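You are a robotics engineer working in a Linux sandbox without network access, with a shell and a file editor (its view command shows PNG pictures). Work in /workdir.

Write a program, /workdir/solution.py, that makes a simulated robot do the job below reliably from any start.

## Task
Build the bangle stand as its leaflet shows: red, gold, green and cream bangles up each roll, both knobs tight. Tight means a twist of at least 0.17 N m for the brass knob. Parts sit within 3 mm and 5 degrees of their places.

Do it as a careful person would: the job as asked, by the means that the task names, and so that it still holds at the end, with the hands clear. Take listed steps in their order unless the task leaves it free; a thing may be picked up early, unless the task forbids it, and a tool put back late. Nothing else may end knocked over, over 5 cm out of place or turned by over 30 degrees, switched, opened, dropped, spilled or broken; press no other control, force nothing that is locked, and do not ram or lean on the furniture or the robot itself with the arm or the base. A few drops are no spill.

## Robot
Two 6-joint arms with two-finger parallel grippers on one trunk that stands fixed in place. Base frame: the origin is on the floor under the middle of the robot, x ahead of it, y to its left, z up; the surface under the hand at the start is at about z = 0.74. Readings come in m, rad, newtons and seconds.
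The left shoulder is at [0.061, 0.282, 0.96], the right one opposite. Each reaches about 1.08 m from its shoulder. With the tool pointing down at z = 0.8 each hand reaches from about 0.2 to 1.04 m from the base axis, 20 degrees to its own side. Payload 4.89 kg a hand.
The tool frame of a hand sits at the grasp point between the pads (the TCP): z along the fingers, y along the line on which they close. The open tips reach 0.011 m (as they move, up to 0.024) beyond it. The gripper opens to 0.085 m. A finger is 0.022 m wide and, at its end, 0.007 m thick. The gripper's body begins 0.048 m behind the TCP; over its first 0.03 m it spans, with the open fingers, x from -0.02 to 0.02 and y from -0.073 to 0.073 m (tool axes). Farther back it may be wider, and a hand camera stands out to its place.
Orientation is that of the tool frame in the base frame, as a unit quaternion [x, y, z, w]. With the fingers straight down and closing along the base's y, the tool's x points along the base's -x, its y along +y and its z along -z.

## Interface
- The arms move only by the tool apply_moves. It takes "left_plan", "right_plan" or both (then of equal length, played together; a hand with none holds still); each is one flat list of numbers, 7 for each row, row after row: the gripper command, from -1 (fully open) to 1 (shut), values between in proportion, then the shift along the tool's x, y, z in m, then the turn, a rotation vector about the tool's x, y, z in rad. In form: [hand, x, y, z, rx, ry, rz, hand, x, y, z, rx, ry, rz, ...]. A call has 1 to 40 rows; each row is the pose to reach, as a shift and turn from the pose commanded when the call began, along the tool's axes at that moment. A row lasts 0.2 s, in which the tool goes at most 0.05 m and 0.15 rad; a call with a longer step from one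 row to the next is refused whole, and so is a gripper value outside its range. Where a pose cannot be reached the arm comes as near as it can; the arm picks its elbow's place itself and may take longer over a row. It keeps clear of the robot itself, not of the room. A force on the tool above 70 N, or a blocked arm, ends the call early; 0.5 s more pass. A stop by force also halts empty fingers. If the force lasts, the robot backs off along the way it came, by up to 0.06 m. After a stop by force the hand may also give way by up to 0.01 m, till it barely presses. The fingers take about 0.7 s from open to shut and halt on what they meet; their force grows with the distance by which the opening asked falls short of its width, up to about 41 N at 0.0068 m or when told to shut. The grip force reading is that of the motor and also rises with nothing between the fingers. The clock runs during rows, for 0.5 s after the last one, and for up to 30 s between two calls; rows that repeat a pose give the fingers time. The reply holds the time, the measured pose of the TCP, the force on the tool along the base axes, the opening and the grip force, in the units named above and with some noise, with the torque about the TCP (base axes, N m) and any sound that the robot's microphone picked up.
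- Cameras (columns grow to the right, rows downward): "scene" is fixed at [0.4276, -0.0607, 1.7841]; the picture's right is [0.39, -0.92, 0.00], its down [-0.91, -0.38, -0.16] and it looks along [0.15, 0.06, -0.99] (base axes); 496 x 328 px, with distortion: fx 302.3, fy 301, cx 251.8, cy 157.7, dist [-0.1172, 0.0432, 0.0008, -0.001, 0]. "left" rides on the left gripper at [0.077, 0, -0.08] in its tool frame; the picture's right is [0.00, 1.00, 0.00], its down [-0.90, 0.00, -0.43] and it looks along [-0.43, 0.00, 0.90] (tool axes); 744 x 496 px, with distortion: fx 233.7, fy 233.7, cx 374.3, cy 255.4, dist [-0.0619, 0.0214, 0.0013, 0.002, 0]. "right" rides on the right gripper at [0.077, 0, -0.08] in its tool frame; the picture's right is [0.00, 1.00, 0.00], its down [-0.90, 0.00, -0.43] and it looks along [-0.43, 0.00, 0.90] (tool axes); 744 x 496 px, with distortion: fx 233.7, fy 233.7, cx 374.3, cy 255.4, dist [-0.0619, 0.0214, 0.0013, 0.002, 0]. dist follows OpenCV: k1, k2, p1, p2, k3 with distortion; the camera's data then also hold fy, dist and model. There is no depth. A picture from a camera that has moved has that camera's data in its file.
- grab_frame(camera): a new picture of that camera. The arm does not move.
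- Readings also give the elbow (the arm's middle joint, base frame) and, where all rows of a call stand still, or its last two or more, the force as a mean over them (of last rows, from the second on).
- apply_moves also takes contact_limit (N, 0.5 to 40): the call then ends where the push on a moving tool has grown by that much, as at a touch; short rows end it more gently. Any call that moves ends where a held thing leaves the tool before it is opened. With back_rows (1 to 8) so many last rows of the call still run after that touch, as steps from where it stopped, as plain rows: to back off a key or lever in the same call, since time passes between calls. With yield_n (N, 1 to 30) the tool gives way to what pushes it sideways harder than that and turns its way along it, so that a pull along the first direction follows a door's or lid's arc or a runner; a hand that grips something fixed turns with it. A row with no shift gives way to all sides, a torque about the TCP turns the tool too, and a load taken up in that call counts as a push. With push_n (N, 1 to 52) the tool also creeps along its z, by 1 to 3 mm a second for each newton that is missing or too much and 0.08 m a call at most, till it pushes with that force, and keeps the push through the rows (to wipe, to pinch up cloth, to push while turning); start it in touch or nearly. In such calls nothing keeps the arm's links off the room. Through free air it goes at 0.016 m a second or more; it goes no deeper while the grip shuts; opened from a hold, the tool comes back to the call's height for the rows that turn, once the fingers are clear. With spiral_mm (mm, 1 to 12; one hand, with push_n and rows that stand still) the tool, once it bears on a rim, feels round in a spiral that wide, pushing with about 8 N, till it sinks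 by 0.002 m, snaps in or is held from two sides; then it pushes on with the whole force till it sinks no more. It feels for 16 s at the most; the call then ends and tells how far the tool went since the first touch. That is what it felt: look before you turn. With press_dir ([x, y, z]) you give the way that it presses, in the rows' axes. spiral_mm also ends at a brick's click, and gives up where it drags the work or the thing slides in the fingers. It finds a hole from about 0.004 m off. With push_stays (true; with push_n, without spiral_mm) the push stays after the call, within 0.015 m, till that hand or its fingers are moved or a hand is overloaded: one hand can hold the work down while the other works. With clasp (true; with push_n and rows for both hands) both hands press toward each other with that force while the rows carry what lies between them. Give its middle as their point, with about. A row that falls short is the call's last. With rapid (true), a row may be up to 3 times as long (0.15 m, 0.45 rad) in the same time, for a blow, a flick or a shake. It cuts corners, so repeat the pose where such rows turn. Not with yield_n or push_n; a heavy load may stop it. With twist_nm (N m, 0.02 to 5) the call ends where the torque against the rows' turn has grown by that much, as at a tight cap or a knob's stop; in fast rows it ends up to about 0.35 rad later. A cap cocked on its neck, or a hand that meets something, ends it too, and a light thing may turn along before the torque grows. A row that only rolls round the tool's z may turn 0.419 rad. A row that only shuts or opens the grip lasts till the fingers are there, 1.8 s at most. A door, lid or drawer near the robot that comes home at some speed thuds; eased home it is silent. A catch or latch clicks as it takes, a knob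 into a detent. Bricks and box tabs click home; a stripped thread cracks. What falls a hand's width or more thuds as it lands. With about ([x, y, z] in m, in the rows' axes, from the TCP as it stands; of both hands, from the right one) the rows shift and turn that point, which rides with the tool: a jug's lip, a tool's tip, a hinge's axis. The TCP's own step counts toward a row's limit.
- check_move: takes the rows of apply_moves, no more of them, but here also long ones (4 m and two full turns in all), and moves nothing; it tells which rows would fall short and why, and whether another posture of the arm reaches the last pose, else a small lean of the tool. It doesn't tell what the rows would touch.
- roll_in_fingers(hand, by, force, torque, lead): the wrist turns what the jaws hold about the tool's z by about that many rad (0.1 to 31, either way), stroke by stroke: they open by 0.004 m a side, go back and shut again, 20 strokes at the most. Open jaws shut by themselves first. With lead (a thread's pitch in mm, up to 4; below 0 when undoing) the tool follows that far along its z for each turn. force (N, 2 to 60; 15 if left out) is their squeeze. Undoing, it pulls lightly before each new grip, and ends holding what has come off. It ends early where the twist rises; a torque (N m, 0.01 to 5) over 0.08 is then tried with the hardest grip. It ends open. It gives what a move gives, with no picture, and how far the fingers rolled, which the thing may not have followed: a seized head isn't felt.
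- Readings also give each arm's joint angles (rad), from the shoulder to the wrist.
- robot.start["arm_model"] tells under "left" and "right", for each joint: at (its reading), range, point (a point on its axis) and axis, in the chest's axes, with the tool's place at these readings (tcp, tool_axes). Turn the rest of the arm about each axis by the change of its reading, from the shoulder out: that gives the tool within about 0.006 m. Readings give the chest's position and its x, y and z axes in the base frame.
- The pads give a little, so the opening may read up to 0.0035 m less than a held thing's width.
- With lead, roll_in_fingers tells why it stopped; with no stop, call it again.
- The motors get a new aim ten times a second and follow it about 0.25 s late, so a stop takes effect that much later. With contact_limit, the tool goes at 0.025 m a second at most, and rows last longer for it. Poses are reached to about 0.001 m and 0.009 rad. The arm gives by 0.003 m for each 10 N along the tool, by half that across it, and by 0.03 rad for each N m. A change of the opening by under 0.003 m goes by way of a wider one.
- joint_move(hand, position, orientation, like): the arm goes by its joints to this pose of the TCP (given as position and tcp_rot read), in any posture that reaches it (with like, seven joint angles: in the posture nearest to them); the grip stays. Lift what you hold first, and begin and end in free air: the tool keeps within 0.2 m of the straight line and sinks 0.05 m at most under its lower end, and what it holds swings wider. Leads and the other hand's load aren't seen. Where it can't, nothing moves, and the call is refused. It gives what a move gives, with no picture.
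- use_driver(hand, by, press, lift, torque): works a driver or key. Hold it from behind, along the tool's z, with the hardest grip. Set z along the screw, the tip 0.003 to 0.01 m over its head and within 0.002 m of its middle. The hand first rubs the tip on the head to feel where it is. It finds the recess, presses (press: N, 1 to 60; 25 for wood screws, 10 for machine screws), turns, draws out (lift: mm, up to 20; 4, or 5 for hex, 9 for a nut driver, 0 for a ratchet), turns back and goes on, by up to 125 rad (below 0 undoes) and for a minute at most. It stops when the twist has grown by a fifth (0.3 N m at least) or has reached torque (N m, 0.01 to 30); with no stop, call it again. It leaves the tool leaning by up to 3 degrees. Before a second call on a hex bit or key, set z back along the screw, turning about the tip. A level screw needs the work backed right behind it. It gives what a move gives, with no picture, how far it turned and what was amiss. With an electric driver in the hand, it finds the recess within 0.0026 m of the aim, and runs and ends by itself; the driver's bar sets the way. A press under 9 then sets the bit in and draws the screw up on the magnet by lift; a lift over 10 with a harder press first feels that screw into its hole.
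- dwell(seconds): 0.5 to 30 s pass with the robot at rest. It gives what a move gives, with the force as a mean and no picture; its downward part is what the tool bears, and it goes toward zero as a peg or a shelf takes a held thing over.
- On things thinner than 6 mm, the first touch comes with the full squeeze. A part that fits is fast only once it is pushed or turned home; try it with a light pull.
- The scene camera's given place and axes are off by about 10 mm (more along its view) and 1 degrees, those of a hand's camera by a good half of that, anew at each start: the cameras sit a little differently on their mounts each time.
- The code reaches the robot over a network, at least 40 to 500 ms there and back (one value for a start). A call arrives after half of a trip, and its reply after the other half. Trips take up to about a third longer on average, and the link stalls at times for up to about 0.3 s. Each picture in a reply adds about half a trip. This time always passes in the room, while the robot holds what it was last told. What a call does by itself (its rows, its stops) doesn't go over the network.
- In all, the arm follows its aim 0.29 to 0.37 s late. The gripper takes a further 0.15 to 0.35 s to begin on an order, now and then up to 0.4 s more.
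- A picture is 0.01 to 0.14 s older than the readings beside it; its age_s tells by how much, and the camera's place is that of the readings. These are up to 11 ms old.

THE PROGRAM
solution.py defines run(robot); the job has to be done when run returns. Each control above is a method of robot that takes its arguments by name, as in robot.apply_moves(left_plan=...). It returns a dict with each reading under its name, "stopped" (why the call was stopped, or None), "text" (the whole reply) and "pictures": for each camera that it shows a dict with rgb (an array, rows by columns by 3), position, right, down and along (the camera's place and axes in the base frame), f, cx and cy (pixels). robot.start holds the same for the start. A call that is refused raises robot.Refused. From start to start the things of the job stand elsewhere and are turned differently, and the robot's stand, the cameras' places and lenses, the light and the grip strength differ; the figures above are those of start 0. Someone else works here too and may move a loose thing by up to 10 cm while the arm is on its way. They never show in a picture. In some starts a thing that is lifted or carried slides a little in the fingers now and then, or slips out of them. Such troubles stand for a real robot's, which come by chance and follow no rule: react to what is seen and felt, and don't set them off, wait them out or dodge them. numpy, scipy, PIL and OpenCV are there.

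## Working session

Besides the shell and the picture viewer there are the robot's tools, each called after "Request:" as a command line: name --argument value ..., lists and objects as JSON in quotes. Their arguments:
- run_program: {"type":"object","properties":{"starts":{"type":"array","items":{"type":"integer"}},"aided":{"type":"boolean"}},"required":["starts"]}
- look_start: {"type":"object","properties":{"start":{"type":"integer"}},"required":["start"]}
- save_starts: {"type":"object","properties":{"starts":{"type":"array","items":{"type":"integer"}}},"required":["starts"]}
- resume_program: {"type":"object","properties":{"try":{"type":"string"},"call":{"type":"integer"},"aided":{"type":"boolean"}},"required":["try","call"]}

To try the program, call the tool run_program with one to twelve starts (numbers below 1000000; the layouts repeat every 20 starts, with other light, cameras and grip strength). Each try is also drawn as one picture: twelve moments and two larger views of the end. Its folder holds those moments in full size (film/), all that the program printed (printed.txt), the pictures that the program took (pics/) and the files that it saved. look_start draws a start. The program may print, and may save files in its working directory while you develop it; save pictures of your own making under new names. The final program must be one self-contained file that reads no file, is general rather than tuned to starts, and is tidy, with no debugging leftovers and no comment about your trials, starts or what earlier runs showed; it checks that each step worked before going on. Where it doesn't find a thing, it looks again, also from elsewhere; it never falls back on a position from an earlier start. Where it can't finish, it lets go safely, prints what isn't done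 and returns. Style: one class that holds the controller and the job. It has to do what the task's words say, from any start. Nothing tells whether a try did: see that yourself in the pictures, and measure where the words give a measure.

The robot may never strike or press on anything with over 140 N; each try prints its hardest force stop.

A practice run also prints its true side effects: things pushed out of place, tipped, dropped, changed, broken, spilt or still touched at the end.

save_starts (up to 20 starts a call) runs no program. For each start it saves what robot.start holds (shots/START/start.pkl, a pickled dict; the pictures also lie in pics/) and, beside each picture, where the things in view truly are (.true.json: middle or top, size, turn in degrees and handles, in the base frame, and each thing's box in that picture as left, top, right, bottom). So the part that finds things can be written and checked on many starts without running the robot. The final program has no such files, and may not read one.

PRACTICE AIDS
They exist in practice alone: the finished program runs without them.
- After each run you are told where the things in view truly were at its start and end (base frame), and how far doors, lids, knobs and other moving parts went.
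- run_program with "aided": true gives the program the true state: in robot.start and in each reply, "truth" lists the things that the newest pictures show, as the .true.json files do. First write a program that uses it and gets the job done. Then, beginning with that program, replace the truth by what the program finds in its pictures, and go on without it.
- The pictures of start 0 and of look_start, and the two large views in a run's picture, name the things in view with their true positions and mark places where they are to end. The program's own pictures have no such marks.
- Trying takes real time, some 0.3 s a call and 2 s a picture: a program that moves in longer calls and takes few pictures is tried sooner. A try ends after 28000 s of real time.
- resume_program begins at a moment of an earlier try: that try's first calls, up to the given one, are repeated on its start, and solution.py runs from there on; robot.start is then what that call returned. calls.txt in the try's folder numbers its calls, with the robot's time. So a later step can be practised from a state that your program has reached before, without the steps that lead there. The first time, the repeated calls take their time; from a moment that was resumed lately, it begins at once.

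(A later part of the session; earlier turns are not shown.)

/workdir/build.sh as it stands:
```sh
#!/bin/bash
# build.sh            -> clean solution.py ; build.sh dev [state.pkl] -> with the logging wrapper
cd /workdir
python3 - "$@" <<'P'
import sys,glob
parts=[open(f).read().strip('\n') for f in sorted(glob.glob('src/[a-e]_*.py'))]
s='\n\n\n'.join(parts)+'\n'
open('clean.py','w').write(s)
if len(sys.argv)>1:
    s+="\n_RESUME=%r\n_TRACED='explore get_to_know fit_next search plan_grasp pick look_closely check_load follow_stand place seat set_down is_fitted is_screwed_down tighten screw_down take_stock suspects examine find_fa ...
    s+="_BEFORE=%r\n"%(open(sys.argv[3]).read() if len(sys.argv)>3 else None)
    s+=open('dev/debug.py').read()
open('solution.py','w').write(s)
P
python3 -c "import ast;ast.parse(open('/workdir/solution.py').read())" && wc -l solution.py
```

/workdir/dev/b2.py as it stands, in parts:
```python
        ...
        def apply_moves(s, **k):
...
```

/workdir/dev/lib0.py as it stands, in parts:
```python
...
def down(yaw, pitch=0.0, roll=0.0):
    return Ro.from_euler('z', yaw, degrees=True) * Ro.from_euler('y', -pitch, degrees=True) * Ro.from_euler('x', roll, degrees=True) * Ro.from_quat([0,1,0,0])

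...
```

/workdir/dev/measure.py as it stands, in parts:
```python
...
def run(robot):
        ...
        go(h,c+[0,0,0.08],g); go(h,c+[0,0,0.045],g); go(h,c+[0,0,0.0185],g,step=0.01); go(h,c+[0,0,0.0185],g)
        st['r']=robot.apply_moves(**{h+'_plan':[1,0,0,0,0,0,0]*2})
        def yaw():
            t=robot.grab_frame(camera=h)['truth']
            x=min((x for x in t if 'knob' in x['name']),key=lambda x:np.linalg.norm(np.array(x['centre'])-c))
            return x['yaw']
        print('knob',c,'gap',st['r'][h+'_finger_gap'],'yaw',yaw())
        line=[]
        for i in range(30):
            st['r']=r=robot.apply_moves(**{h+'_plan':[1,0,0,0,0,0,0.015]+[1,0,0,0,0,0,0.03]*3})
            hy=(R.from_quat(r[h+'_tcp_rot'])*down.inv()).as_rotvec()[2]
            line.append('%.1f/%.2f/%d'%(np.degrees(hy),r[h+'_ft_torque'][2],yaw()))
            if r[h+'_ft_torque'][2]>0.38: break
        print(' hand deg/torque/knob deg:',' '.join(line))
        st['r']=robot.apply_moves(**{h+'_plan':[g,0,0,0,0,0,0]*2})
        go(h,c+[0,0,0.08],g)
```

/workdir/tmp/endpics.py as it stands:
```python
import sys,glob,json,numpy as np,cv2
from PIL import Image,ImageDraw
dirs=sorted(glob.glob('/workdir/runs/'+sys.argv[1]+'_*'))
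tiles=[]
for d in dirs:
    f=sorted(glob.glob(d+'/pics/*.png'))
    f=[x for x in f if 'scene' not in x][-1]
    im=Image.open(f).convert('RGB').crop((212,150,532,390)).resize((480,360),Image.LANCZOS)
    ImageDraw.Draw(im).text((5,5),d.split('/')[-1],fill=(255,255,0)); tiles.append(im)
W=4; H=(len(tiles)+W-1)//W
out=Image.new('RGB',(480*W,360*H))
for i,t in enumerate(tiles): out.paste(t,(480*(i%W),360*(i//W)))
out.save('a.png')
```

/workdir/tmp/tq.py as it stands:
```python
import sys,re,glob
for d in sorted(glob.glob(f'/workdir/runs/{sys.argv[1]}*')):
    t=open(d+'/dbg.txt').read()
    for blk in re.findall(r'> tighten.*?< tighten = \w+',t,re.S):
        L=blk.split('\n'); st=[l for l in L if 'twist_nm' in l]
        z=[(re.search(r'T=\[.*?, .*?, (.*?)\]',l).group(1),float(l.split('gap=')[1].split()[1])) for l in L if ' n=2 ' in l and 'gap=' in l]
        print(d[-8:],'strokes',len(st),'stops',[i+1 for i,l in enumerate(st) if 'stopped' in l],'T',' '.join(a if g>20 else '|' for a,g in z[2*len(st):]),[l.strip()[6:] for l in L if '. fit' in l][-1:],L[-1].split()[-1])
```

Request:
resume_program --try "035_start51" --call 522 --aided true

```text
start 51: the program ran to its end; ended at 1189 s after 138 calls; force stops 0; side effects: none; picture: runs/037_start51/film.png
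truly, at the start (base frame, m): granite base middle [0.728, -0.002, 0.802], turned 96.0 degrees; bangle middle [0.455, 0.233, 0.747], turned 172.0 degrees; bangle middle [0.604, -0.126, 0.747], turned -102.0 degrees; bangle middle [0.484, -0.262, 0.747], turned 146.0 degrees; bangle middle [0.516, 0.131, 0.747], turned -64.0 degrees; bangle middle [0.612, 0.085, 0.747], turned 170.0 degrees; bangle middle [0.685, -0.289, 0.747], turned 40.0 degrees; bangle middle [0.737, -0.401, 0.747], turned -90.0 degrees; bangle middle [0.765, 0.189, 0.747], turned 83.0 degrees; flocked roll middle [0.607, -0.009, 0.779], turned 157.0 degrees; flocked roll middle [0.794, -0.222, 0.779], turned 7.0 degrees; carrying bar middle [0.484, -0.089, 0.746], turned -138.0 degrees; brass knob middle [0.873, 0.22, 0.751], turned -49.0 degrees; brass knob middle [0.833, -0.344, 0.751], turned 134.0 degrees; duster middle [0.632, 0.384, 0.746], its own corners [[0.551, 0.3, 0.744], [0.711, 0.305, 0.741], [0.699, 0.463, 0.743], [0.544, 0.458, 0.741]], 80% lying open; rag tray middle [0.8, 0.38, 0.757], turned -90.0 degrees
truly, at the end (base frame, m): granite base middle [0.728, -0.001, 0.802], turned 94.0 degrees; bangle middle [0.726, 0.05, 0.769], turned 170.0 degrees; bangle middle [0.732, -0.053, 0.769], turned -107.0 degrees; bangle middle [0.732, -0.053, 0.783], turned 144.0 degrees; bangle middle [0.725, 0.051, 0.783], turned -66.0 degrees; bangle middle [0.726, 0.052, 0.797], turned 100.0 degrees; bangle middle [0.731, -0.053, 0.797], turned 78.0 degrees; bangle middle [0.73, -0.053, 0.811], turned -93.0 degrees; bangle middle [0.724, 0.052, 0.811], turned 79.0 degrees; flocked roll middle [0.725, 0.051, 0.801], turned 154.0 degrees; flocked roll middle [0.731, -0.052, 0.801], turned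 4.0 degrees; carrying bar middle [0.728, -0.002, 0.846], turned 93.0 degrees; brass knob middle [0.725, 0.051, 0.863], turned 60.0 degrees; brass knob middle [0.732, -0.053, 0.863], turned 27.0 degrees; bangle leaflet middle [0.96, -0.051, 0.873], turned -91.0 degrees; leg clamp middle [0.62, -0.505, 0.744], turned 0.0 degrees
knob [0.725 0.05  0.863] gap 0.0265 yaw 66.0
 hand deg/torque/knob deg: -1.5/0.04/66 -3.0/0.09/66 -4.9/-0.01/66 -6.8/-0.01/66 -7.8/0.10/66 -9.8/0.17/65 -11.5/0.31/65 -13.0/0.27/64 -14.6/0.24/64 -16.7/0.25/63 -18.3/0.18/63 -20.2/0.22/63 -21.7/0.11/62 -23.4/0.15/62 -25.1/0.13/62 -27.1/0.13/62 -28.6/0.11/62 -30.5/0.11/62 -32.0/0.12/62 -34.1/0.11/62 -35.7/0.09/62 -37.3/0.07/62 -39.2/-0.03/62 -41.0/-0.01/62 -42.7/0.07/62 -44.3/0.18/61 -45.6/0.17/61 -47.5/0.24/61 -49.2/0.19/60 -50.9/0.26/60
knob [ 0.733 -0.054  0.863] gap 0.027 yaw 32.0
 hand deg/torque/knob deg: -1.4/0.05/32 -3.0/0.10/32 -4.9/0.08/32 -6.7/0.05/32 -8.5/-0.01/32 -10.2/0.02/32 -11.6/0.10/32 -13.4/0.18/32 -14.9/0.20/31 -16.7/0.31/30 -18.3/0.23/29 -20.0/0.25/29 -21.9/0.25/28 -23.8/0.18/28 -25.2/0.17/28 -27.1/0.15/28 -28.8/0.19/28 -30.7/0.18/28 -32.0/0.18/27 -34.2/0.14/27 -35.7/0.13/27 -37.4/0.06/27 -39.3/0.03/27 -41.1/0.07/27 -42.8/0.02/27 -44.5/-0.04/27 -46.2/0.10/27 -47.6/0.15/27 -49.3/0.27/27 -51.3/0.25/27
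```

```bash
cd /workdir; python3 - <<'P'
s=open('dev/measure.py').read()
a=s.index("        line=[]"); b=s.index("        st['r']=robot.apply_moves(**{h+'_plan':[g,0,0,0,0,0,0]*2})")
s=s[:a]+'''        line=[]; y0=yaw()
        for i in range(45):
            st['r']=r=robot.apply_moves(**{h+'_plan':[1,0,0,0,0,0,-0.01]+[1,0,0,0,0,0,-0.02]})
            T=np.mean([r[h+'_ft_torque'][2]]+[robot.grab_frame(camera=h)[h+'_ft_torque'][2] if False else r[h+'_ft_torque'][2]])
            hy=(R.from_quat(r[h+'_tcp_rot'])*down.inv()).as_rotvec()[2]
            y=yaw()
            line.append('%.0f/%.2f/%d'%(np.degrees(hy),T,y-y0))
            if (y-y0+180)%360-180>24: break
        print(' hand deg/torque/knob deg:',' '.join(line))
'''+s[b:]
open('dev/measure2.py','w').write(s)
P
cp dev/measure2.py solution.py
```

```text
(no output)
```

Request:
resume_program --try "035_start51" --call 522 --aided true

```text
start 51: the program ran to its end; ended at 1199 s after 180 calls; force stops 0; side effects: none; picture: runs/038_start51/film.png
truly, at the start (base frame, m): granite base middle [0.728, -0.002, 0.802], turned 96.0 degrees; bangle middle [0.455, 0.233, 0.747], turned 172.0 degrees; bangle middle [0.604, -0.126, 0.747], turned -102.0 degrees; bangle middle [0.484, -0.262, 0.747], turned 146.0 degrees; bangle middle [0.516, 0.131, 0.747], turned -64.0 degrees; bangle middle [0.612, 0.085, 0.747], turned 170.0 degrees; bangle middle [0.685, -0.289, 0.747], turned 40.0 degrees; bangle middle [0.737, -0.401, 0.747], turned -90.0 degrees; bangle middle [0.765, 0.189, 0.747], turned 83.0 degrees; flocked roll middle [0.607, -0.009, 0.779], turned 157.0 degrees; flocked roll middle [0.794, -0.222, 0.779], turned 7.0 degrees; carrying bar middle [0.484, -0.089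, 0.746], turned -138.0 degrees; brass knob middle [0.873, 0.22, 0.751], turned -49.0 degrees; brass knob middle [0.833, -0.344, 0.751], turned 134.0 degrees; duster middle [0.632, 0.384, 0.746], its own corners [[0.551, 0.3, 0.744], [0.711, 0.305, 0.741], [0.699, 0.463, 0.743], [0.544, 0.458, 0.741]], 80% lying open; rag tray middle [0.8, 0.38, 0.757], turned -90.0 degrees
truly, at the end (base frame, m): granite base middle [0.729, -0.002, 0.802], turned 94.0 degrees; bangle middle [0.726, 0.049, 0.769], turned 171.0 degrees; bangle middle [0.733, -0.054, 0.769], turned -106.0 degrees; bangle middle [0.733, -0.054, 0.783], turned 145.0 degrees; bangle middle [0.725, 0.05, 0.783], turned -65.0 degrees; bangle middle [0.726, 0.05, 0.797], turned 101.0 degrees; bangle middle [0.732, -0.054, 0.797], turned 78.0 degrees; bangle middle [0.732, -0.054, 0.811], turned -92.0 degrees; bangle middle [0.724, 0.05, 0.811], turned 80.0 degrees; flocked roll middle [0.725, 0.049, 0.801], turned 155.0 degrees; flocked roll middle [0.733, -0.054, 0.801], turned 5.0 degrees; carrying bar middle [0.728, -0.003, 0.846], turned 94.0 degrees; brass knob middle [0.725, 0.05, 0.863], turned 92.0 degrees; brass knob middle [0.733, -0.054, 0.863], turned 59.0 degrees; bangle leaflet middle [0.96, -0.051, 0.873], turned -91.0 degrees; leg clamp middle [0.62, -0.505, 0.744], turned 0.0 degrees
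knob [0.725 0.05  0.863] gap 0.0265 yaw 66.0
 hand deg/torque/knob deg: 0/-0.17/0 2/-0.14/0 3/-0.14/1 4/-0.18/1 5/-0.17/1 6/-0.12/2 7/-0.11/2 9/-0.12/2 10/-0.12/3 11/-0.10/3 12/-0.10/3 13/-0.07/3 14/-0.08/3 15/-0.14/4 17/-0.06/4 18/-0.07/4 19/-0.06/4 20/-0.05/4 21/-0.04/4 22/-0.01/4 23/-0.11/4 25/-0.16/5 26/-0.10/5 27/-0.12/7 28/-0.18/7 29/-0.11/9 30/-0.11/10 32/-0.09/11 33/-0.07/12 34/-0.10/13 35/-0.12/14 36/-0.06/16 37/-0.02/17 39/-0.04/18 40/-0.02/19 41/-0.06/20 42/-0.05/21 43/-0.06/22 45/-0.01/24 45/0.00/24 47/-0.03/26
knob [ 0.733 -0.054  0.863] gap 0.0269 yaw 33.0
 hand deg/torque/knob deg: 0/-0.14/0 2/-0.14/0 3/-0.13/0 4/-0.18/1 5/-0.17/1 6/-0.13/1 8/-0.08/2 9/-0.12/2 10/-0.05/2 11/-0.08/2 12/-0.12/2 13/-0.06/2 15/-0.05/2 16/-0.03/2 17/0.00/2 18/0.01/2 19/-0.06/2 20/-0.12/3 21/-0.15/3 22/-0.21/4 24/-0.14/5 25/-0.13/7 26/-0.18/7 27/-0.15/8 28/-0.13/9 29/-0.06/11 31/-0.07/12 32/-0.08/13 33/-0.04/14 34/-0.08/15 35/-0.04/16 36/-0.07/18 37/-0.01/19 39/-0.03/20 40/-0.03/21 41/-0.05/22 42/-0.03/23 43/-0.07/24 45/-0.05/26
```

```bash
cd /workdir; python3 tmp/tq.py 029 | cut -c1-170; cp dev/measure.py solution.py; sed -i 's/range(30)/range(16)/' solution.py
```

```text
_start30 strokes 11 stops [11] T | -0.02 0.15 0.13 0.22 0.25 0.28 0.34 | ['[P(689.2 76.8 122.5|86.6 0.0 0.0), 0.8782]'] True
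_start30 strokes 11 stops [11] T | -0.03 0.12 0.21 0.31 0.34 | ['[P(682.6 -27.6 123.1|86.3 0.0 0.0), 0.9229]'] True
_start31 strokes 12 stops [12] T | | -0.03 0.06 0.16 0.21 0.22 0.14 0.3 0.35 | ['[P(724.9 49.7 123.1|95.4 0.0 0.0), 0.807]'] True
_start31 strokes 12 stops [12] T | 0.02 0.2 0.2 0.24 0.28 0.28 | ['[P(733.8 -54.5 123.1|95.0 0.0 0.0), 0.936]'] True
_start32 strokes 11 stops [11] T | 0.04 0.19 0.21 0.28 0.25 0.37 0.35 | ['[P(634.7 100.1 122.7|89.1 0.0 0.0), 0.9008]'] True
_start32 strokes 10 stops [10] T | 0.0 0.07 0.14 0.16 0.2 0.21 0.21 0.3 0.33 | ['[P(632.3 -3.9 123.0|89.0 0.0 0.0), 0.9271]'] True
_start33 strokes 11 stops [11] T | | -0.04 0.17 0.14 0.14 0.09 0.04 0.03 0.1 0.18 0.22 0.25 0.3 0.35 | ['[P(575.6 198.2 122.9|92.4 0.0 0.0), 0.9723]'] True
_start33 strokes 11 stops [11] T | 0.01 0.18 0.16 0.14 0.08 0.09 -0.01 0.03 0.19 0.26 0.3 0.34 | ['[P(579.4 94.1 122.8|92.3 0.0 0.0), 0.8906]'] True
_start34 strokes 10 stops [10] T | 0.03 0.19 0.19 0.13 0.21 0.27 0.44 | ['[P(644.5 -48.0 122.9|88.0 0.0 0.0), 0.897]'] True
_start34 strokes 10 stops [10] T | -0.01 0.1 0.18 0.16 0.17 0.24 0.25 0.3 0.34 | ['[P(647.7 55.9 123.2|88.0 0.0 0.0), 0.9535]'] True
_start35 strokes 10 stops [10] T | -0.03 0.14 0.08 0.07 0.16 0.16 0.2 0.28 0.27 | ['[P(842.2 45.9 123.6|160.9 0.0 0.0), 0.8684]'] True
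_start35 strokes 10 stops [10] T | 0.05 0.14 0.22 0.27 0.36 | ['[P(743.0 79.6 123.0|161.1 0.0 0.0), 0.9067]'] True
_start36 strokes 10 stops [10] T | 0.04 0.09 0.07 0.16 0.12 0.17 0.14 0.32 0.31 | ['[P(753.8 24.5 122.4|83.3 0.0 0.0), 0.8669]'] True
_start36 strokes 11 stops [11] T | -0.01 0.1 0.13 0.14 0.11 0.02 0.15 0.19 0.21 0.28 0.31 | ['[P(741.1 -78.3 123.1|83.2 0.0 0.0), 0.9244]'] True
_start37 strokes 10 stops [10] T | -0.03 0.08 0.12 0.23 0.23 0.26 0.33 0.31 | ['[P(627.7 -12.6 122.9|97.8 0.0 0.0), 0.8994]'] True
_start37 strokes 11 stops [11] T | 0.07 0.26 0.3 0.34 | ['[P(641.2 -115.4 123.0|97.8 0.0 0.0), 0.9365]'] True
_start39 strokes 10 stops [10] T | -0.01 0.16 0.19 0.23 0.33 0.38 | ['[P(677.0 30.1 122.3|84.0 0.0 0.0), 0.9018]'] True
_start39 strokes 11 stops [11] T | -0.01 0.2 0.16 0.15 0.09 0.0 0.06 0.2 0.22 0.3 0.35 | ['[P(666.1 -74.1 122.9|83.7 0.0 0.0), 0.9221]'] True
```

Request:
resume_program --try "035_start54" --call 506 --aided true

```text
start 54: the program ran to its end; ended at 1157 s after 68 calls; force stops 0; side effects: none; picture: runs/039_start54/film.png
truly, at the start (base frame, m): granite base middle [0.647, 0.004, 0.802], turned -92.0 degrees; bangle middle [0.911, 0.271, 0.747], turned 76.0 degrees; bangle middle [0.579, -0.155, 0.747], turned 100.0 degrees; bangle middle [0.687, -0.253, 0.747], turned -70.0 degrees; bangle middle [0.597, 0.163, 0.747], turned -11.0 degrees; bangle middle [0.38, 0.07, 0.747], turned 50.0 degrees; bangle middle [0.383, -0.136, 0.747], turned 38.0 degrees; bangle middle [0.467, -0.31, 0.747], turned -156.0 degrees; bangle middle [0.585, 0.274, 0.747], turned -128.0 degrees; flocked roll middle [0.75, 0.254, 0.779], turned 91.0 degrees; flocked roll middle [0.681, -0.362, 0.779], turned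 99.0 degrees; carrying bar middle [0.487, -0.04, 0.746], turned -86.0 degrees; brass knob middle [0.743, 0.109, 0.751], turned -84.0 degrees; brass knob middle [0.791, -0.011, 0.751], turned -94.0 degrees; duster middle [0.583, 0.434, 0.746], its own corners [[0.501, 0.349, 0.744], [0.661, 0.355, 0.741], [0.649, 0.513, 0.743], [0.495, 0.508, 0.741]], 80% lying open; rag tray middle [0.75, 0.43, 0.757], turned -90.0 degrees
truly, at the end (base frame, m): granite base middle [0.647, 0.004, 0.802], turned -94.0 degrees; bangle middle [0.65, 0.056, 0.769], turned 115.0 degrees; bangle middle [0.644, -0.048, 0.769], turned 99.0 degrees; bangle middle [0.643, -0.048, 0.783], turned -73.0 degrees; bangle middle [0.652, 0.055, 0.783], turned -2.0 degrees; bangle middle [0.65, 0.055, 0.797], turned 49.0 degrees; bangle middle [0.644, -0.049, 0.797], turned 8.0 degrees; bangle middle [0.643, -0.049, 0.811], turned -158.0 degrees; bangle middle [0.65, 0.055, 0.811], turned 178.0 degrees; flocked roll middle [0.651, 0.055, 0.801], turned 89.0 degrees; flocked roll middle [0.644, -0.047, 0.801], turned 138.0 degrees; carrying bar middle [0.647, 0.004, 0.846], turned 86.0 degrees; brass knob middle [0.651, 0.056, 0.863], turned 9.0 degrees; brass knob middle [0.644, -0.048, 0.863], turned -28.0 degrees; bangle leaflet middle [0.927, -0.003, 0.873], turned -89.0 degrees; leg clamp middle [0.57, -0.455, 0.744], turned 0.0 degrees
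knob [0.648 0.056 0.863] gap 0.0264 yaw 18.0
 hand deg/torque/knob deg: -1.5/0.26/17 -3.1/0.19/15 -4.6/0.27/14 -6.7/0.31/13 -8.3/0.29/13 -9.8/0.23/13 -11.5/0.21/12 -13.6/0.23/12 -15.1/0.23/12 -16.8/0.15/11 -18.6/0.09/11 -20.6/0.12/11 -22.1/0.16/11 -23.8/0.16/11 -25.7/0.08/10 -27.4/0.06/10
knob [ 0.644 -0.048  0.863] gap 0.0264 yaw -20.0
 hand deg/torque/knob deg: -1.7/0.09/-20 -3.3/0.11/-21 -5.0/0.03/-21 -6.7/0.32/-22 -8.1/0.29/-23 -10.1/0.09/-24 -11.6/0.29/-25 -13.2/0.34/-26 -14.9/0.41/-28
```

Request:
resume_program --try "035_start59" --call 471 --aided true

```text
start 59: the program ran to its end; ended at 1040 s after 62 calls; force stops 0; side effects: none; picture: runs/040_start59/film.png
truly, at the start (base frame, m): granite base middle [0.672, -0.022, 0.802], turned -96.0 degrees; bangle middle [0.562, 0.283, 0.747], turned 2.0 degrees; bangle middle [0.665, -0.21, 0.747], turned 5.0 degrees; bangle middle [0.433, -0.1, 0.747], turned -37.0 degrees; bangle middle [0.576, 0.141, 0.747], turned 122.0 degrees; bangle middle [0.465, 0.16, 0.747], turned 105.0 degrees; bangle middle [0.759, -0.346, 0.747], turned 135.0 degrees; bangle middle [0.543, -0.173, 0.747], turned -5.0 degrees; bangle middle [0.669, 0.257, 0.747], turned -145.0 degrees; flocked roll middle [0.763, 0.17, 0.779], turned 141.0 degrees; flocked roll middle [0.553, -0.311, 0.779], turned -60.0 degrees; carrying bar middle [0.486, 0.027, 0.746], turned 34.0 degrees; brass knob middle [0.835, 0.296, 0.751], turned -174.0 degrees; brass knob middle [0.784, -0.008, 0.751], turned 107.0 degrees; clamp screw middle [0.62, -0.455, 0.754], turned 90.0 degrees; leg clamp middle [0.57, -0.455, 0.744], turned 0.0 degrees
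truly, at the end (base frame, m): granite base middle [0.672, -0.022, 0.802], turned -97.0 degrees; bangle middle [0.68, 0.029, 0.769], turned -68.0 degrees; bangle middle [0.666, -0.073, 0.769], turned 2.0 degrees; bangle middle [0.666, -0.073, 0.783], turned -38.0 degrees; bangle middle [0.678, 0.029, 0.783], turned 122.0 degrees; bangle middle [0.678, 0.03, 0.797], turned 75.0 degrees; bangle middle [0.666, -0.074, 0.797], turned 106.0 degrees; bangle middle [0.664, -0.073, 0.811], turned -5.0 degrees; bangle middle [0.678, 0.029, 0.811], turned -147.0 degrees; flocked roll middle [0.679, 0.029, 0.801], turned 139.0 degrees; flocked roll middle [0.665, -0.073, 0.801], turned -115.0 degrees; carrying bar middle [0.673, -0.022, 0.846], turned 83.0 degrees; brass knob middle [0.666, -0.074, 0.863], turned -4.0 degrees; brass knob middle [0.679, 0.029, 0.863], turned 37.0 degrees; bangle leaflet middle [0.925, 0.018, 0.873], turned -91.0 degrees; leg clamp middle [0.57, -0.455, 0.744], turned 0.0 degrees
knob [ 0.666 -0.074  0.863] gap 0.0268 yaw 1.0
 hand deg/torque/knob deg: -1.4/0.18/1 -3.0/0.17/1 -5.0/0.08/1 -6.7/0.07/0 -8.1/0.09/0 -10.3/-0.01/0 -11.8/0.05/0 -13.4/0.14/0 -15.1/0.26/0 -16.8/0.14/-1 -18.4/0.31/-2 -19.9/0.37/-3 -21.6/0.42/-4
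knob [0.678 0.029 0.863] gap 0.026 yaw 45.0
 hand deg/torque/knob deg: -1.5/0.24/44 -2.9/0.28/44 -4.8/0.20/42 -6.5/0.19/41 -8.3/0.24/40 -9.9/0.35/38 -11.6/0.35/38 -13.3/0.33/37 -14.9/0.41/37
```

```bash
cd /workdir; ./build.sh; cmp solution.py tmp/final_035.py && echo same
```

```text
1569 solution.py
same
```

Request:
run_program --starts '[60,61,62,63,64,65,66,67,68,69]' --aided false

```text
start 60: the program ran to its end; ended at 950 s after 483 calls; force stops 0; side effects: none; picture: runs/041_start60/film.png
truly, at the start (base frame, m): granite base middle [0.681, 0.056, 0.802], turned -85.0 degrees; bangle middle [0.429, 0.21, 0.747], turned -108.0 degrees; bangle middle [0.712, -0.156, 0.747], turned 144.0 degrees; bangle middle [0.774, -0.299, 0.747], turned 118.0 degrees; bangle middle [0.792, -0.05, 0.747], turned 94.0 degrees; bangle middle [0.679, 0.283, 0.747], turned 172.0 degrees; bangle middle [0.562, -0.263, 0.747], turned 33.0 degrees; bangle middle [0.552, 0.131, 0.747], turned -78.0 degrees; bangle middle [0.8, 0.14, 0.747], turned -110.0 degrees; flocked roll middle [0.539, 0.264, 0.779], turned 170.0 degrees; flocked roll middle [0.816, -0.157, 0.779], turned 10.0 degrees; carrying bar middle [0.533, -0.031, 0.746], turned -110.0 degrees; brass knob middle [0.783, 0.304, 0.751], turned 158.0 degrees; brass knob middle [0.561, -0.15, 0.751], turned 160.0 degrees; duster middle [0.633, 0.484, 0.746], its own corners [[0.551, 0.399, 0.744], [0.711, 0.405, 0.741], [0.699, 0.563, 0.743], [0.545, 0.558, 0.741]], 80% lying open; rag tray middle [0.8, 0.48, 0.757], turned -90.0 degrees
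truly, at the end (base frame, m): granite base middle [0.681, 0.057, 0.802], turned -85.0 degrees; bangle middle [0.678, 0.108, 0.769], turned -104.0 degrees; bangle middle [0.685, 0.005, 0.769], turned 145.0 degrees; bangle middle [0.676, 0.109, 0.783], turned 119.0 degrees; bangle middle [0.685, 0.006, 0.783], turned 78.0 degrees; bangle middle [0.676, 0.109, 0.797], turned 132.0 degrees; bangle middle [0.686, 0.006, 0.797], turned 59.0 degrees; bangle middle [0.677, 0.109, 0.811], turned -78.0 degrees; bangle middle [0.686, 0.005, 0.811], turned -83.0 degrees; flocked roll middle [0.677, 0.109, 0.801], turned 142.0 degrees; flocked roll middle [0.686, 0.005, 0.801], turned 10.0 degrees; carrying bar middle [0.682, 0.057, 0.846], turned 95.0 degrees; brass knob middle [0.676, 0.109, 0.863], turned 57.0 degrees; brass knob middle [0.686, 0.005, 0.863], turned 55.0 degrees; desk board middle [0.46, -0.565, 0.755], turned -90.0 degrees; leg clamp middle [0.62, -0.457, 0.744], turned 0.0 degrees

start 61: the program ran to its end; ended at 1100 s after 540 calls; force stops 0; side effects: none; picture: runs/041_start61/film.png
truly, at the start (base frame, m): granite base middle [0.629, -0.04, 0.802], turned -99.0 degrees; bangle middle [0.594, 0.231, 0.747], turned -93.0 degrees; bangle middle [0.46, -0.168, 0.747], turned -122.0 degrees; bangle middle [0.582, -0.256, 0.747], turned 35.0 degrees; bangle middle [0.613, 0.131, 0.747], turned 156.0 degrees; bangle middle [0.505, 0.186, 0.747], turned 62.0 degrees; bangle middle [0.754, -0.098, 0.747], turned 98.0 degrees; bangle middle [0.737, -0.28, 0.747], turned -20.0 degrees; bangle middle [0.882, 0.263, 0.747], turned 31.0 degrees; flocked roll middle [0.764, 0.121, 0.779], turned 92.0 degrees; flocked roll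 middle [0.775, -0.015, 0.779], turned -109.0 degrees; carrying bar middle [0.458, -0.02, 0.746], turned -38.0 degrees; brass knob middle [0.722, 0.208, 0.751], turned -29.0 degrees; brass knob middle [0.551, -0.412, 0.751], turned -25.0 degrees; clamp screw middle [0.62, -0.505, 0.754], turned 90.0 degrees; rag tray middle [0.75, 0.38, 0.757], turned -90.0 degrees
truly, at the end (base frame, m): granite base middle [0.63, -0.04, 0.802], turned -100.0 degrees; bangle middle [0.638, 0.011, 0.769], turned -159.0 degrees; bangle middle [0.621, -0.091, 0.769], turned -123.0 degrees; bangle middle [0.621, -0.09, 0.783], turned 33.0 degrees; bangle middle [0.638, 0.011, 0.783], turned 142.0 degrees; bangle middle [0.637, 0.011, 0.797], turned 84.0 degrees; bangle middle [0.62, -0.091, 0.797], turned 71.0 degrees; bangle middle [0.621, -0.091, 0.811], turned -21.0 degrees; bangle middle [0.639, 0.011, 0.811], turned -10.0 degrees; flocked roll middle [0.62, -0.091, 0.801], turned 91.0 degrees; flocked roll middle [0.639, 0.011, 0.801], turned -110.0 degrees; carrying bar middle [0.629, -0.039, 0.846], turned 80.0 degrees; brass knob middle [0.638, 0.012, 0.863], turned 37.0 degrees; brass knob middle [0.621, -0.091, 0.863], turned 35.0 degrees; leg clamp middle [0.57, -0.505, 0.744], turned 0.0 degrees; duster middle [0.582, 0.384, 0.746], its own corners [[0.501, 0.3, 0.744], [0.661, 0.305, 0.741], [0.649, 0.463, 0.743], [0.494, 0.458, 0.741]], 80% lying open

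start 62: the program ran to its end; ended at 836 s after 467 calls; force stops 0; side effects: none; picture: runs/041_start62/film.png
truly, at the start (base frame, m): granite base middle [0.535, -0.07, 0.802], turned 2.0 degrees; bangle middle [0.588, 0.173, 0.747], turned 79.0 degrees; bangle middle [0.75, -0.465, 0.747], turned -92.0 degrees; bangle middle [0.462, -0.36, 0.747], turned 93.0 degrees; bangle middle [0.319, 0.007, 0.747], turned 113.0 degrees; bangle middle [0.402, 0.189, 0.747], turned -8.0 degrees; bangle middle [0.592, -0.403, 0.747], turned 71.0 degrees; bangle middle [0.542, -0.209, 0.747], turned -173.0 degrees; bangle middle [0.578, 0.079, 0.747], turned -10.0 degrees; flocked roll middle [0.707, -0.115, 0.779], turned -95.0 degrees; flocked roll middle [0.628, -0.226, 0.779], turned -132.0 degrees; carrying bar middle [0.409, -0.219, 0.746], turned 91.0 degrees; brass knob middle [0.682, 0.192, 0.751], turned -158.0 degrees; brass knob middle [0.349, -0.265, 0.751], turned 106.0 degrees; clamp screw middle [0.57, -0.555, 0.754], turned 90.0 degrees; leg clamp middle [0.52, -0.555, 0.744], turned 0.0 degrees
truly, at the end (base frame, m): granite base middle [0.535, -0.07, 0.802], turned 2.0 degrees; bangle middle [0.482, -0.072, 0.769], turned 14.0 degrees; bangle middle [0.586, -0.068, 0.769], turned -11.0 degrees; bangle middle [0.586, -0.068, 0.783], turned 135.0 degrees; bangle middle [0.483, -0.072, 0.783], turned 112.0 degrees; bangle middle [0.482, -0.073, 0.797], turned 6.0 degrees; bangle middle [0.587, -0.068, 0.797], turned 140.0 degrees; bangle middle [0.482, -0.073, 0.811], turned -174.0 degrees; bangle middle [0.585, -0.069, 0.811], turned -9.0 degrees; flocked roll middle [0.587, -0.068, 0.801], turned -109.0 degrees;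 flocked roll middle [0.483, -0.072, 0.801], turned -132.0 degrees; carrying bar middle [0.534, -0.07, 0.846], turned -178.0 degrees; brass knob middle [0.587, -0.068, 0.863], turned 142.0 degrees; brass knob middle [0.483, -0.072, 0.863], turned 86.0 degrees; sleeved shaft middle [0.5, 0.519, 0.746], turned -88.0 degrees; socket handle middle [0.554, 0.502, 0.751], turned 87.0 degrees

start 63: the program ran to its end; ended at 883 s after 493 calls; force stops 0; side effects: none; picture: runs/041_start63/film.png
truly, at the start (base frame, m): granite base middle [0.639, 0.025, 0.802], turned -101.0 degrees; bangle middle [0.598, 0.263, 0.747], turned -16.0 degrees; bangle middle [0.59, -0.143, 0.747], turned 86.0 degrees; bangle middle [0.653, -0.354, 0.747], turned 168.0 degrees; bangle middle [0.771, -0.081, 0.747], turned 94.0 degrees; bangle middle [0.44, 0.056, 0.747], turned -141.0 degrees; bangle middle [0.678, -0.265, 0.747], turned 168.0 degrees; bangle middle [0.554, -0.289, 0.747], turned -180.0 degrees; bangle middle [0.416, 0.207, 0.747], turned -76.0 degrees; flocked roll middle [0.762, 0.087, 0.779], turned -158.0 degrees; flocked roll middle [0.805, -0.265, 0.779], turned 164.0 degrees; carrying bar middle [0.462, -0.113, 0.746], turned 33.0 degrees; brass knob middle [0.759, 0.202, 0.751], turned -70.0 degrees; brass knob middle [0.791, -0.161, 0.751], turned 68.0 degrees; clamp screw middle [0.62, -0.455, 0.754], turned 90.0 degrees; clamp screw middle [0.62, -0.485, 0.754], turned 90.0 degrees
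truly, at the end (base frame, m): granite base middle [0.639, 0.025, 0.802], turned -101.0 degrees; bangle middle [0.649, 0.076, 0.769], turned -55.0 degrees; bangle middle [0.628, -0.026, 0.769], turned 74.0 degrees; bangle middle [0.649, 0.076, 0.783], turned 168.0 degrees; bangle middle [0.629, -0.026, 0.783], turned 106.0 degrees; bangle middle [0.649, 0.076, 0.797], turned -115.0 degrees; bangle middle [0.63, -0.026, 0.797], turned 114.0 degrees; bangle middle [0.628, -0.026, 0.811], turned 180.0 degrees; bangle middle [0.649, 0.076, 0.811], turned -77.0 degrees; flocked roll middle [0.649, 0.076, 0.801], turned -130.0 degrees; flocked roll middle [0.629, -0.026, 0.801], turned 164.0 degrees; carrying bar middle [0.639, 0.025, 0.846], turned 79.0 degrees; brass knob middle [0.649, 0.076, 0.863], turned -11.0 degrees; brass knob middle [0.629, -0.026, 0.863], turned 112.0 degrees; leg clamp middle [0.57, -0.455, 0.744], turned 0.0 degrees; desk board middle [0.41, -0.615, 0.755], turned -90.0 degrees

start 64: the program ran to its end; ended at 1070 s after 525 calls; force stops 0; side effects: none; picture: runs/041_start64/film.png
truly, at the start (base frame, m): granite base middle [0.585, 0.005, 0.802], turned -91.0 degrees; bangle middle [0.381, 0.042, 0.747], turned -13.0 degrees; bangle middle [0.372, -0.089, 0.747], turned -25.0 degrees; bangle middle [0.699, -0.293, 0.747], turned 75.0 degrees; bangle middle [0.578, 0.174, 0.747], turned 165.0 degrees; bangle middle [0.472, 0.18, 0.747], turned -171.0 degrees; bangle middle [0.557, -0.173, 0.747], turned 111.0 degrees; bangle middle [0.439, -0.247, 0.747], turned 154.0 degrees; bangle middle [0.701, 0.133, 0.747], turned 20.0 degrees; flocked roll middle [0.694, 0.027, 0.779], turned -54.0 degrees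; flocked roll middle [0.685, -0.136, 0.779], turned -98.0 degrees; carrying bar middle [0.5, 0.01, 0.746], turned -88.0 degrees; brass knob middle [0.481, 0.278, 0.751], turned -126.0 degrees; brass knob middle [0.453, -0.323, 0.751], turned 138.0 degrees; clamp screw middle [0.57, -0.455, 0.754], turned 90.0 degrees; clamp screw middle [0.57, -0.485, 0.754], turned 90.0 degrees
truly, at the end (base frame, m): granite base middle [0.585, 0.005, 0.802], turned -91.0 degrees; bangle middle [0.586, 0.057, 0.769], turned -13.0 degrees; bangle middle [0.583, -0.045, 0.769], turned -28.0 degrees; bangle middle [0.584, -0.047, 0.783], turned -99.0 degrees; bangle middle [0.586, 0.057, 0.783], turned -168.0 degrees; bangle middle [0.587, 0.057, 0.797], turned -117.0 degrees; bangle middle [0.583, -0.047, 0.797], turned 68.0 degrees; bangle middle [0.583, -0.046, 0.811], turned 153.0 degrees; bangle middle [0.585, 0.058, 0.811], turned 33.0 degrees; flocked roll middle [0.585, 0.057, 0.801], turned -82.0 degrees; flocked roll middle [0.584, -0.047, 0.801], turned -99.0 degrees; carrying bar middle [0.585, 0.005, 0.846], turned 88.0 degrees; brass knob middle [0.586, 0.057, 0.863], turned -124.0 degrees; brass knob middle [0.583, -0.047, 0.863], turned 21.0 degrees; leg clamp middle [0.52, -0.455, 0.744], turned 0.0 degrees; duster middle [0.532, 0.434, 0.746], its own corners [[0.451, 0.35, 0.744], [0.611, 0.355, 0.741], [0.599, 0.513, 0.743], [0.444, 0.508, 0.741]], 80% lying open

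start 65: the program ran to its end; ended at 1307 s after 635 calls; force stops 0; side effects: none; picture: runs/041_start65/film.png
truly, at the start (base frame, m): granite base middle [0.699, 0.055, 0.802], turned -91.0 degrees; bangle middle [0.877, 0.325, 0.747], turned -46.0 degrees; bangle middle [0.787, -0.134, 0.747], turned -47.0 degrees; bangle middle [0.524, -0.06, 0.747], turned 46.0 degrees; bangle middle [0.527, 0.177, 0.747], turned -143.0 degrees; bangle middle [0.685, 0.226, 0.747], turned 176.0 degrees; bangle middle [0.742, -0.23, 0.747], turned 11.0 degrees; bangle middle [0.554, -0.161, 0.747], turned 165.0 degrees; bangle middle [0.7, 0.334, 0.747], turned -165.0 degrees; flocked roll middle [0.607, 0.341, 0.779], turned 129.0 degrees; flocked roll middle [0.806, 0.106, 0.779], turned -61.0 degrees; carrying bar middle [0.494, 0.071, 0.746], turned 171.0 degrees; brass knob middle [0.761, 0.25, 0.751], turned -112.0 degrees; brass knob middle [0.786, -0.045, 0.751], turned 154.0 degrees; duster middle [0.633, 0.484, 0.746], its own corners [[0.551, 0.399, 0.744], [0.711, 0.405, 0.741], [0.699, 0.563, 0.743], [0.545, 0.558, 0.741]], 80% lying open; rag tray middle [0.8, 0.48, 0.757], turned -90.0 degrees
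truly, at the end (base frame, m): granite base middle [0.699, 0.055, 0.802], turned -92.0 degrees; bangle middle [0.699, 0.107, 0.769], turned -21.0 degrees; bangle middle [0.696, 0.004, 0.769], turned -49.0 degrees; bangle middle [0.697, 0.003, 0.783], turned 47.0 degrees; bangle middle [0.7, 0.107, 0.783], turned -144.0 degrees; bangle middle [0.7, 0.108, 0.797], turned -89.0 degrees; bangle middle [0.697, 0.003, 0.797], turned 51.0 degrees; bangle middle [0.696, 0.004, 0.811], turned 160.0 degrees; bangle middle [0.699, 0.107, 0.811], turned -152.0 degrees; flocked roll middle [0.701, 0.107, 0.801], turned -163.0 degrees; flocked roll middle [0.697, 0.003, 0.801], turned -115.0 degrees; carrying bar middle [0.698, 0.055, 0.846], turned -92.0 degrees; brass knob middle [0.7, 0.107, 0.863], turned 16.0 degrees; brass knob middle [0.697, 0.003, 0.863], turned 106.0 degrees; desk board middle [0.46, -0.565, 0.755], turned -90.0 degrees; leg clamp middle [0.62, -0.457, 0.744], turned 0.0 degrees

start 66: the program ran to its end; ended at 925 s after 522 calls; force stops 0; side effects: none; picture: runs/041_start66/film.png
truly, at the start (base frame, m): granite base middle [0.737, 0.065, 0.802], turned -92.0 degrees; bangle middle [0.574, 0.24, 0.747], turned -147.0 degrees; bangle middle [0.653, -0.204, 0.747], turned 75.0 degrees; bangle middle [0.876, -0.223, 0.747], turned -24.0 degrees; bangle middle [0.638, 0.344, 0.747], turned 93.0 degrees; bangle middle [0.668, 0.216, 0.747], turned 177.0 degrees; bangle middle [0.548, -0.057, 0.747], turned 4.0 degrees; bangle middle [0.593, 0.121, 0.747], turned 122.0 degrees; bangle middle [0.846, 0.262, 0.747], turned 19.0 degrees; flocked roll middle [0.88, 0.075, 0.779], turned -20.0 degrees; flocked roll middle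 [0.745, -0.141, 0.779], turned -33.0 degrees; carrying bar middle [0.577, 0.011, 0.746], turned 1.0 degrees; brass knob middle [0.836, 0.159, 0.751], turned 51.0 degrees; brass knob middle [0.831, 0.008, 0.751], turned 96.0 degrees; leg clamp middle [0.67, -0.405, 0.744], turned 0.0 degrees; clamp screw middle [0.72, -0.405, 0.754], turned 90.0 degrees
truly, at the end (base frame, m): granite base middle [0.737, 0.066, 0.802], turned -93.0 degrees; bangle middle [0.739, 0.117, 0.769], turned -149.0 degrees; bangle middle [0.734, 0.014, 0.769], turned 77.0 degrees; bangle middle [0.734, 0.014, 0.783], turned -26.0 degrees; bangle middle [0.74, 0.117, 0.783], turned 38.0 degrees; bangle middle [0.74, 0.117, 0.797], turned -142.0 degrees; bangle middle [0.734, 0.014, 0.797], turned 100.0 degrees; bangle middle [0.739, 0.117, 0.811], turned 122.0 degrees; bangle middle [0.735, 0.013, 0.811], turned 19.0 degrees; flocked roll middle [0.74, 0.117, 0.801], turned -20.0 degrees; flocked roll middle [0.735, 0.014, 0.801], turned -5.0 degrees; carrying bar middle [0.737, 0.065, 0.846], turned 87.0 degrees; brass knob middle [0.739, 0.117, 0.863], turned 133.0 degrees; brass knob middle [0.734, 0.014, 0.863], turned 116.0 degrees; desk board middle [0.51, -0.565, 0.755], turned -90.0 degrees; leg clamp middle [0.67, -0.457, 0.744], turned 0.0 degrees

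start 67: the program ran to its end; ended at 911 s after 469 calls; force stops 0; side effects: none; picture: runs/041_start67/film.png
truly, at the start (base frame, m): granite base middle [0.562, -0.114, 0.802], turned -102.0 degrees; bangle middle [0.38, -0.045, 0.747], turned -66.0 degrees; bangle middle [0.718, -0.455, 0.747], turned 54.0 degrees; bangle middle [0.709, -0.332, 0.747], turned -62.0 degrees; bangle middle [0.606, 0.099, 0.747], turned 178.0 degrees; bangle middle [0.432, -0.15, 0.747], turned 178.0 degrees; bangle middle [0.376, -0.253, 0.747], turned 54.0 degrees; bangle middle [0.495, -0.287, 0.747], turned 177.0 degrees; bangle middle [0.574, 0.181, 0.747], turned -87.0 degrees; flocked roll middle [0.701, -0.074, 0.779], turned -6.0 degrees; flocked roll middle [0.684, -0.219, 0.779], turned 49.0 degrees; carrying bar middle [0.427, 0.102, 0.746], turned -114.0 degrees; brass knob middle [0.534, 0.057, 0.751], turned 69.0 degrees; brass knob middle [0.579, -0.407, 0.751], turned 160.0 degrees; rag tray middle [0.7, 0.33, 0.757], turned -90.0 degrees; duster middle [0.532, 0.334, 0.746], its own corners [[0.451, 0.25, 0.744], [0.611, 0.255, 0.741], [0.599, 0.413, 0.743], [0.444, 0.408, 0.741]], 80% lying open
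truly, at the end (base frame, m): granite base middle [0.562, -0.113, 0.802], turned -102.0 degrees; bangle middle [0.573, -0.062, 0.769], turned -66.0 degrees; bangle middle [0.551, -0.163, 0.769], turned 95.0 degrees; bangle middle [0.551, -0.164, 0.783], turned -61.0 degrees; bangle middle [0.574, -0.062, 0.783], turned -168.0 degrees; bangle middle [0.573, -0.063, 0.797], turned 179.0 degrees; bangle middle [0.55, -0.162, 0.797], turned 12.0 degrees; bangle middle [0.55, -0.163, 0.811], turned 178.0 degrees; bangle middle [0.573, -0.063, 0.811], turned -155.0 degrees; flocked roll middle [0.573, -0.062, 0.801], turned -33.0 degrees; flocked roll middle [0.55, -0.164, 0.801], turned 49.0 degrees; carrying bar middle [0.562, -0.114, 0.846], turned -102.0 degrees; brass knob middle [0.573, -0.063, 0.863], turned -60.0 degrees; brass knob middle [0.551, -0.164, 0.863], turned -12.0 degrees; leg clamp middle [0.52, -0.555, 0.744], turned 0.0 degrees; clamp screw middle [0.57, -0.555, 0.754], turned 90.0 degrees

start 68: the program ran to its end; ended at 888 s after 486 calls; force stops 0; side effects: none; picture: runs/041_start68/film.png
truly, at the start (base frame, m): granite base middle [0.645, -0.037, 0.802], turned 10.0 degrees; bangle middle [0.517, 0.246, 0.747], turned 88.0 degrees; bangle middle [0.63, -0.203, 0.747], turned 124.0 degrees; bangle middle [0.331, -0.217, 0.747], turned -28.0 degrees; bangle middle [0.757, 0.228, 0.747], turned -166.0 degrees; bangle middle [0.399, 0.196, 0.747], turned 163.0 degrees; bangle middle [0.608, -0.346, 0.747], turned 52.0 degrees; bangle middle [0.518, -0.24, 0.747], turned -30.0 degrees; bangle middle [0.633, 0.205, 0.747], turned -113.0 degrees; flocked roll middle [0.648, 0.086, 0.779], turned -19.0 degrees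; flocked roll middle [0.757, -0.341, 0.779], turned -94.0 degrees; carrying bar middle [0.451, -0.064, 0.746], turned -127.0 degrees; brass knob middle [0.896, 0.223, 0.751], turned -160.0 degrees; brass knob middle [0.52, -0.323, 0.751], turned 167.0 degrees; rag tray middle [0.7, 0.38, 0.757], turned -90.0 degrees; duster middle [0.533, 0.384, 0.746], its own corners [[0.451, 0.299, 0.744], [0.611, 0.305, 0.741], [0.599, 0.463, 0.743], [0.445, 0.458, 0.741]], 80% lying open
truly, at the end (base frame, m): granite base middle [0.645, -0.037, 0.802], turned 10.0 degrees; bangle middle [0.594, -0.046, 0.769], turned 22.0 degrees; bangle middle [0.696, -0.028, 0.769], turned 98.0 degrees; bangle middle [0.593, -0.046, 0.783], turned -51.0 degrees; bangle middle [0.696, -0.028, 0.783], turned 100.0 degrees; bangle middle [0.695, -0.028, 0.797], turned 108.0 degrees; bangle middle [0.593, -0.045, 0.797], turned 85.0 degrees; bangle middle [0.592, -0.046, 0.811], turned -30.0 degrees; bangle middle [0.695, -0.028, 0.811], turned -113.0 degrees; flocked roll middle [0.696, -0.028, 0.801], turned -19.0 degrees; flocked roll middle [0.594, -0.045, 0.801], turned -39.0 degrees; carrying bar middle [0.646, -0.037, 0.846], turned -170.0 degrees; brass knob middle [0.696, -0.028, 0.863], turned -87.0 degrees; brass knob middle [0.594, -0.046, 0.863], turned 158.0 degrees; leg clamp middle [0.52, -0.505, 0.744], turned 0.0 degrees; clamp screw middle [0.57, -0.505, 0.754], turned 90.0 degrees

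start 69: the program ran to its end; ended at 961 s after 539 calls; force stops 0; side effects: none; picture: runs/041_start69/film.png
truly, at the start (base frame, m): granite base middle [0.613, 0.059, 0.802], turned -90.0 degrees; bangle middle [0.456, 0.32, 0.747], turned -99.0 degrees; bangle middle [0.593, -0.137, 0.747], turned 112.0 degrees; bangle middle [0.456, -0.294, 0.747], turned 68.0 degrees; bangle middle [0.381, -0.093, 0.747], turned 42.0 degrees; bangle middle [0.556, 0.239, 0.747], turned 116.0 degrees; bangle middle [0.41, 0.09, 0.747], turned 129.0 degrees; bangle middle [0.562, -0.258, 0.747], turned 69.0 degrees; bangle middle [0.705, 0.255, 0.747], turned -7.0 degrees; flocked roll middle [0.803, 0.327, 0.779], turned -95.0 degrees; flocked roll middle [0.7, -0.263, 0.779], turned -148.0 degrees; carrying bar middle [0.72, 0.029, 0.746], turned 112.0 degrees; brass knob middle [0.527, 0.164, 0.751], turned 6.0 degrees; brass knob middle [0.473, -0.038, 0.751], turned -170.0 degrees; duster middle [0.533, 0.484, 0.746], its own corners [[0.451, 0.399, 0.744], [0.611, 0.405, 0.741], [0.599, 0.563, 0.743], [0.445, 0.558, 0.741]], 80% lying open; rag tray middle [0.7, 0.48, 0.757], turned -90.0 degrees
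truly, at the end (base frame, m): granite base middle [0.613, 0.059, 0.802], turned -90.0 degrees; bangle middle [0.613, 0.111, 0.769], turned -102.0 degrees; bangle middle [0.613, 0.007, 0.769], turned 111.0 degrees; bangle middle [0.613, 0.111, 0.783], turned 73.0 degrees; bangle middle [0.613, 0.008, 0.783], turned 44.0 degrees; bangle middle [0.613, 0.111, 0.797], turned 89.0 degrees; bangle middle [0.612, 0.008, 0.797], turned 169.0 degrees; bangle middle [0.613, 0.007, 0.811], turned 73.0 degrees; bangle middle [0.612, 0.112, 0.811], turned -6.0 degrees; flocked roll middle [0.613, 0.112, 0.801], turned -177.0 degrees; flocked roll middle [0.613, 0.008, 0.801], turned -127.0 degrees; carrying bar middle [0.613, 0.06, 0.846], turned -90.0 degrees; brass knob middle [0.613, 0.111, 0.863], turned 79.0 degrees; brass knob middle [0.612, 0.007, 0.863], turned -107.0 degrees; leg clamp middle [0.52, -0.457, 0.744], turned 0.0 degrees; leg clamp middle [0.52, -0.405, 0.744], turned 0.0 degrees
```

```bash
cd /workdir/runs; cmp ../solution.py 041_start60/solution.py && echo "solution.py is the tried one"; for d in 041_*; do echo "$d pics=$(grep -c grab_frame $d/calls.txt) moves=$(grep -c apply_moves $d/calls.txt) printed=[$(cat $d/printed.txt)]"; done; cd ../tmp; python3 endpics.py 041
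```

```text
solution.py is the tried one
041_start60 pics=88 moves=395 printed=[]
041_start61 pics=107 moves=433 printed=[]
041_start62 pics=88 moves=379 printed=[]
041_start63 pics=85 moves=408 printed=[]
041_start64 pics=96 moves=429 printed=[]
041_start65 pics=122 moves=513 printed=[]
041_start66 pics=97 moves=425 printed=[]
041_start67 pics=85 moves=384 printed=[]
041_start68 pics=91 moves=395 printed=[]
041_start69 pics=99 moves=440 printed=[]
```

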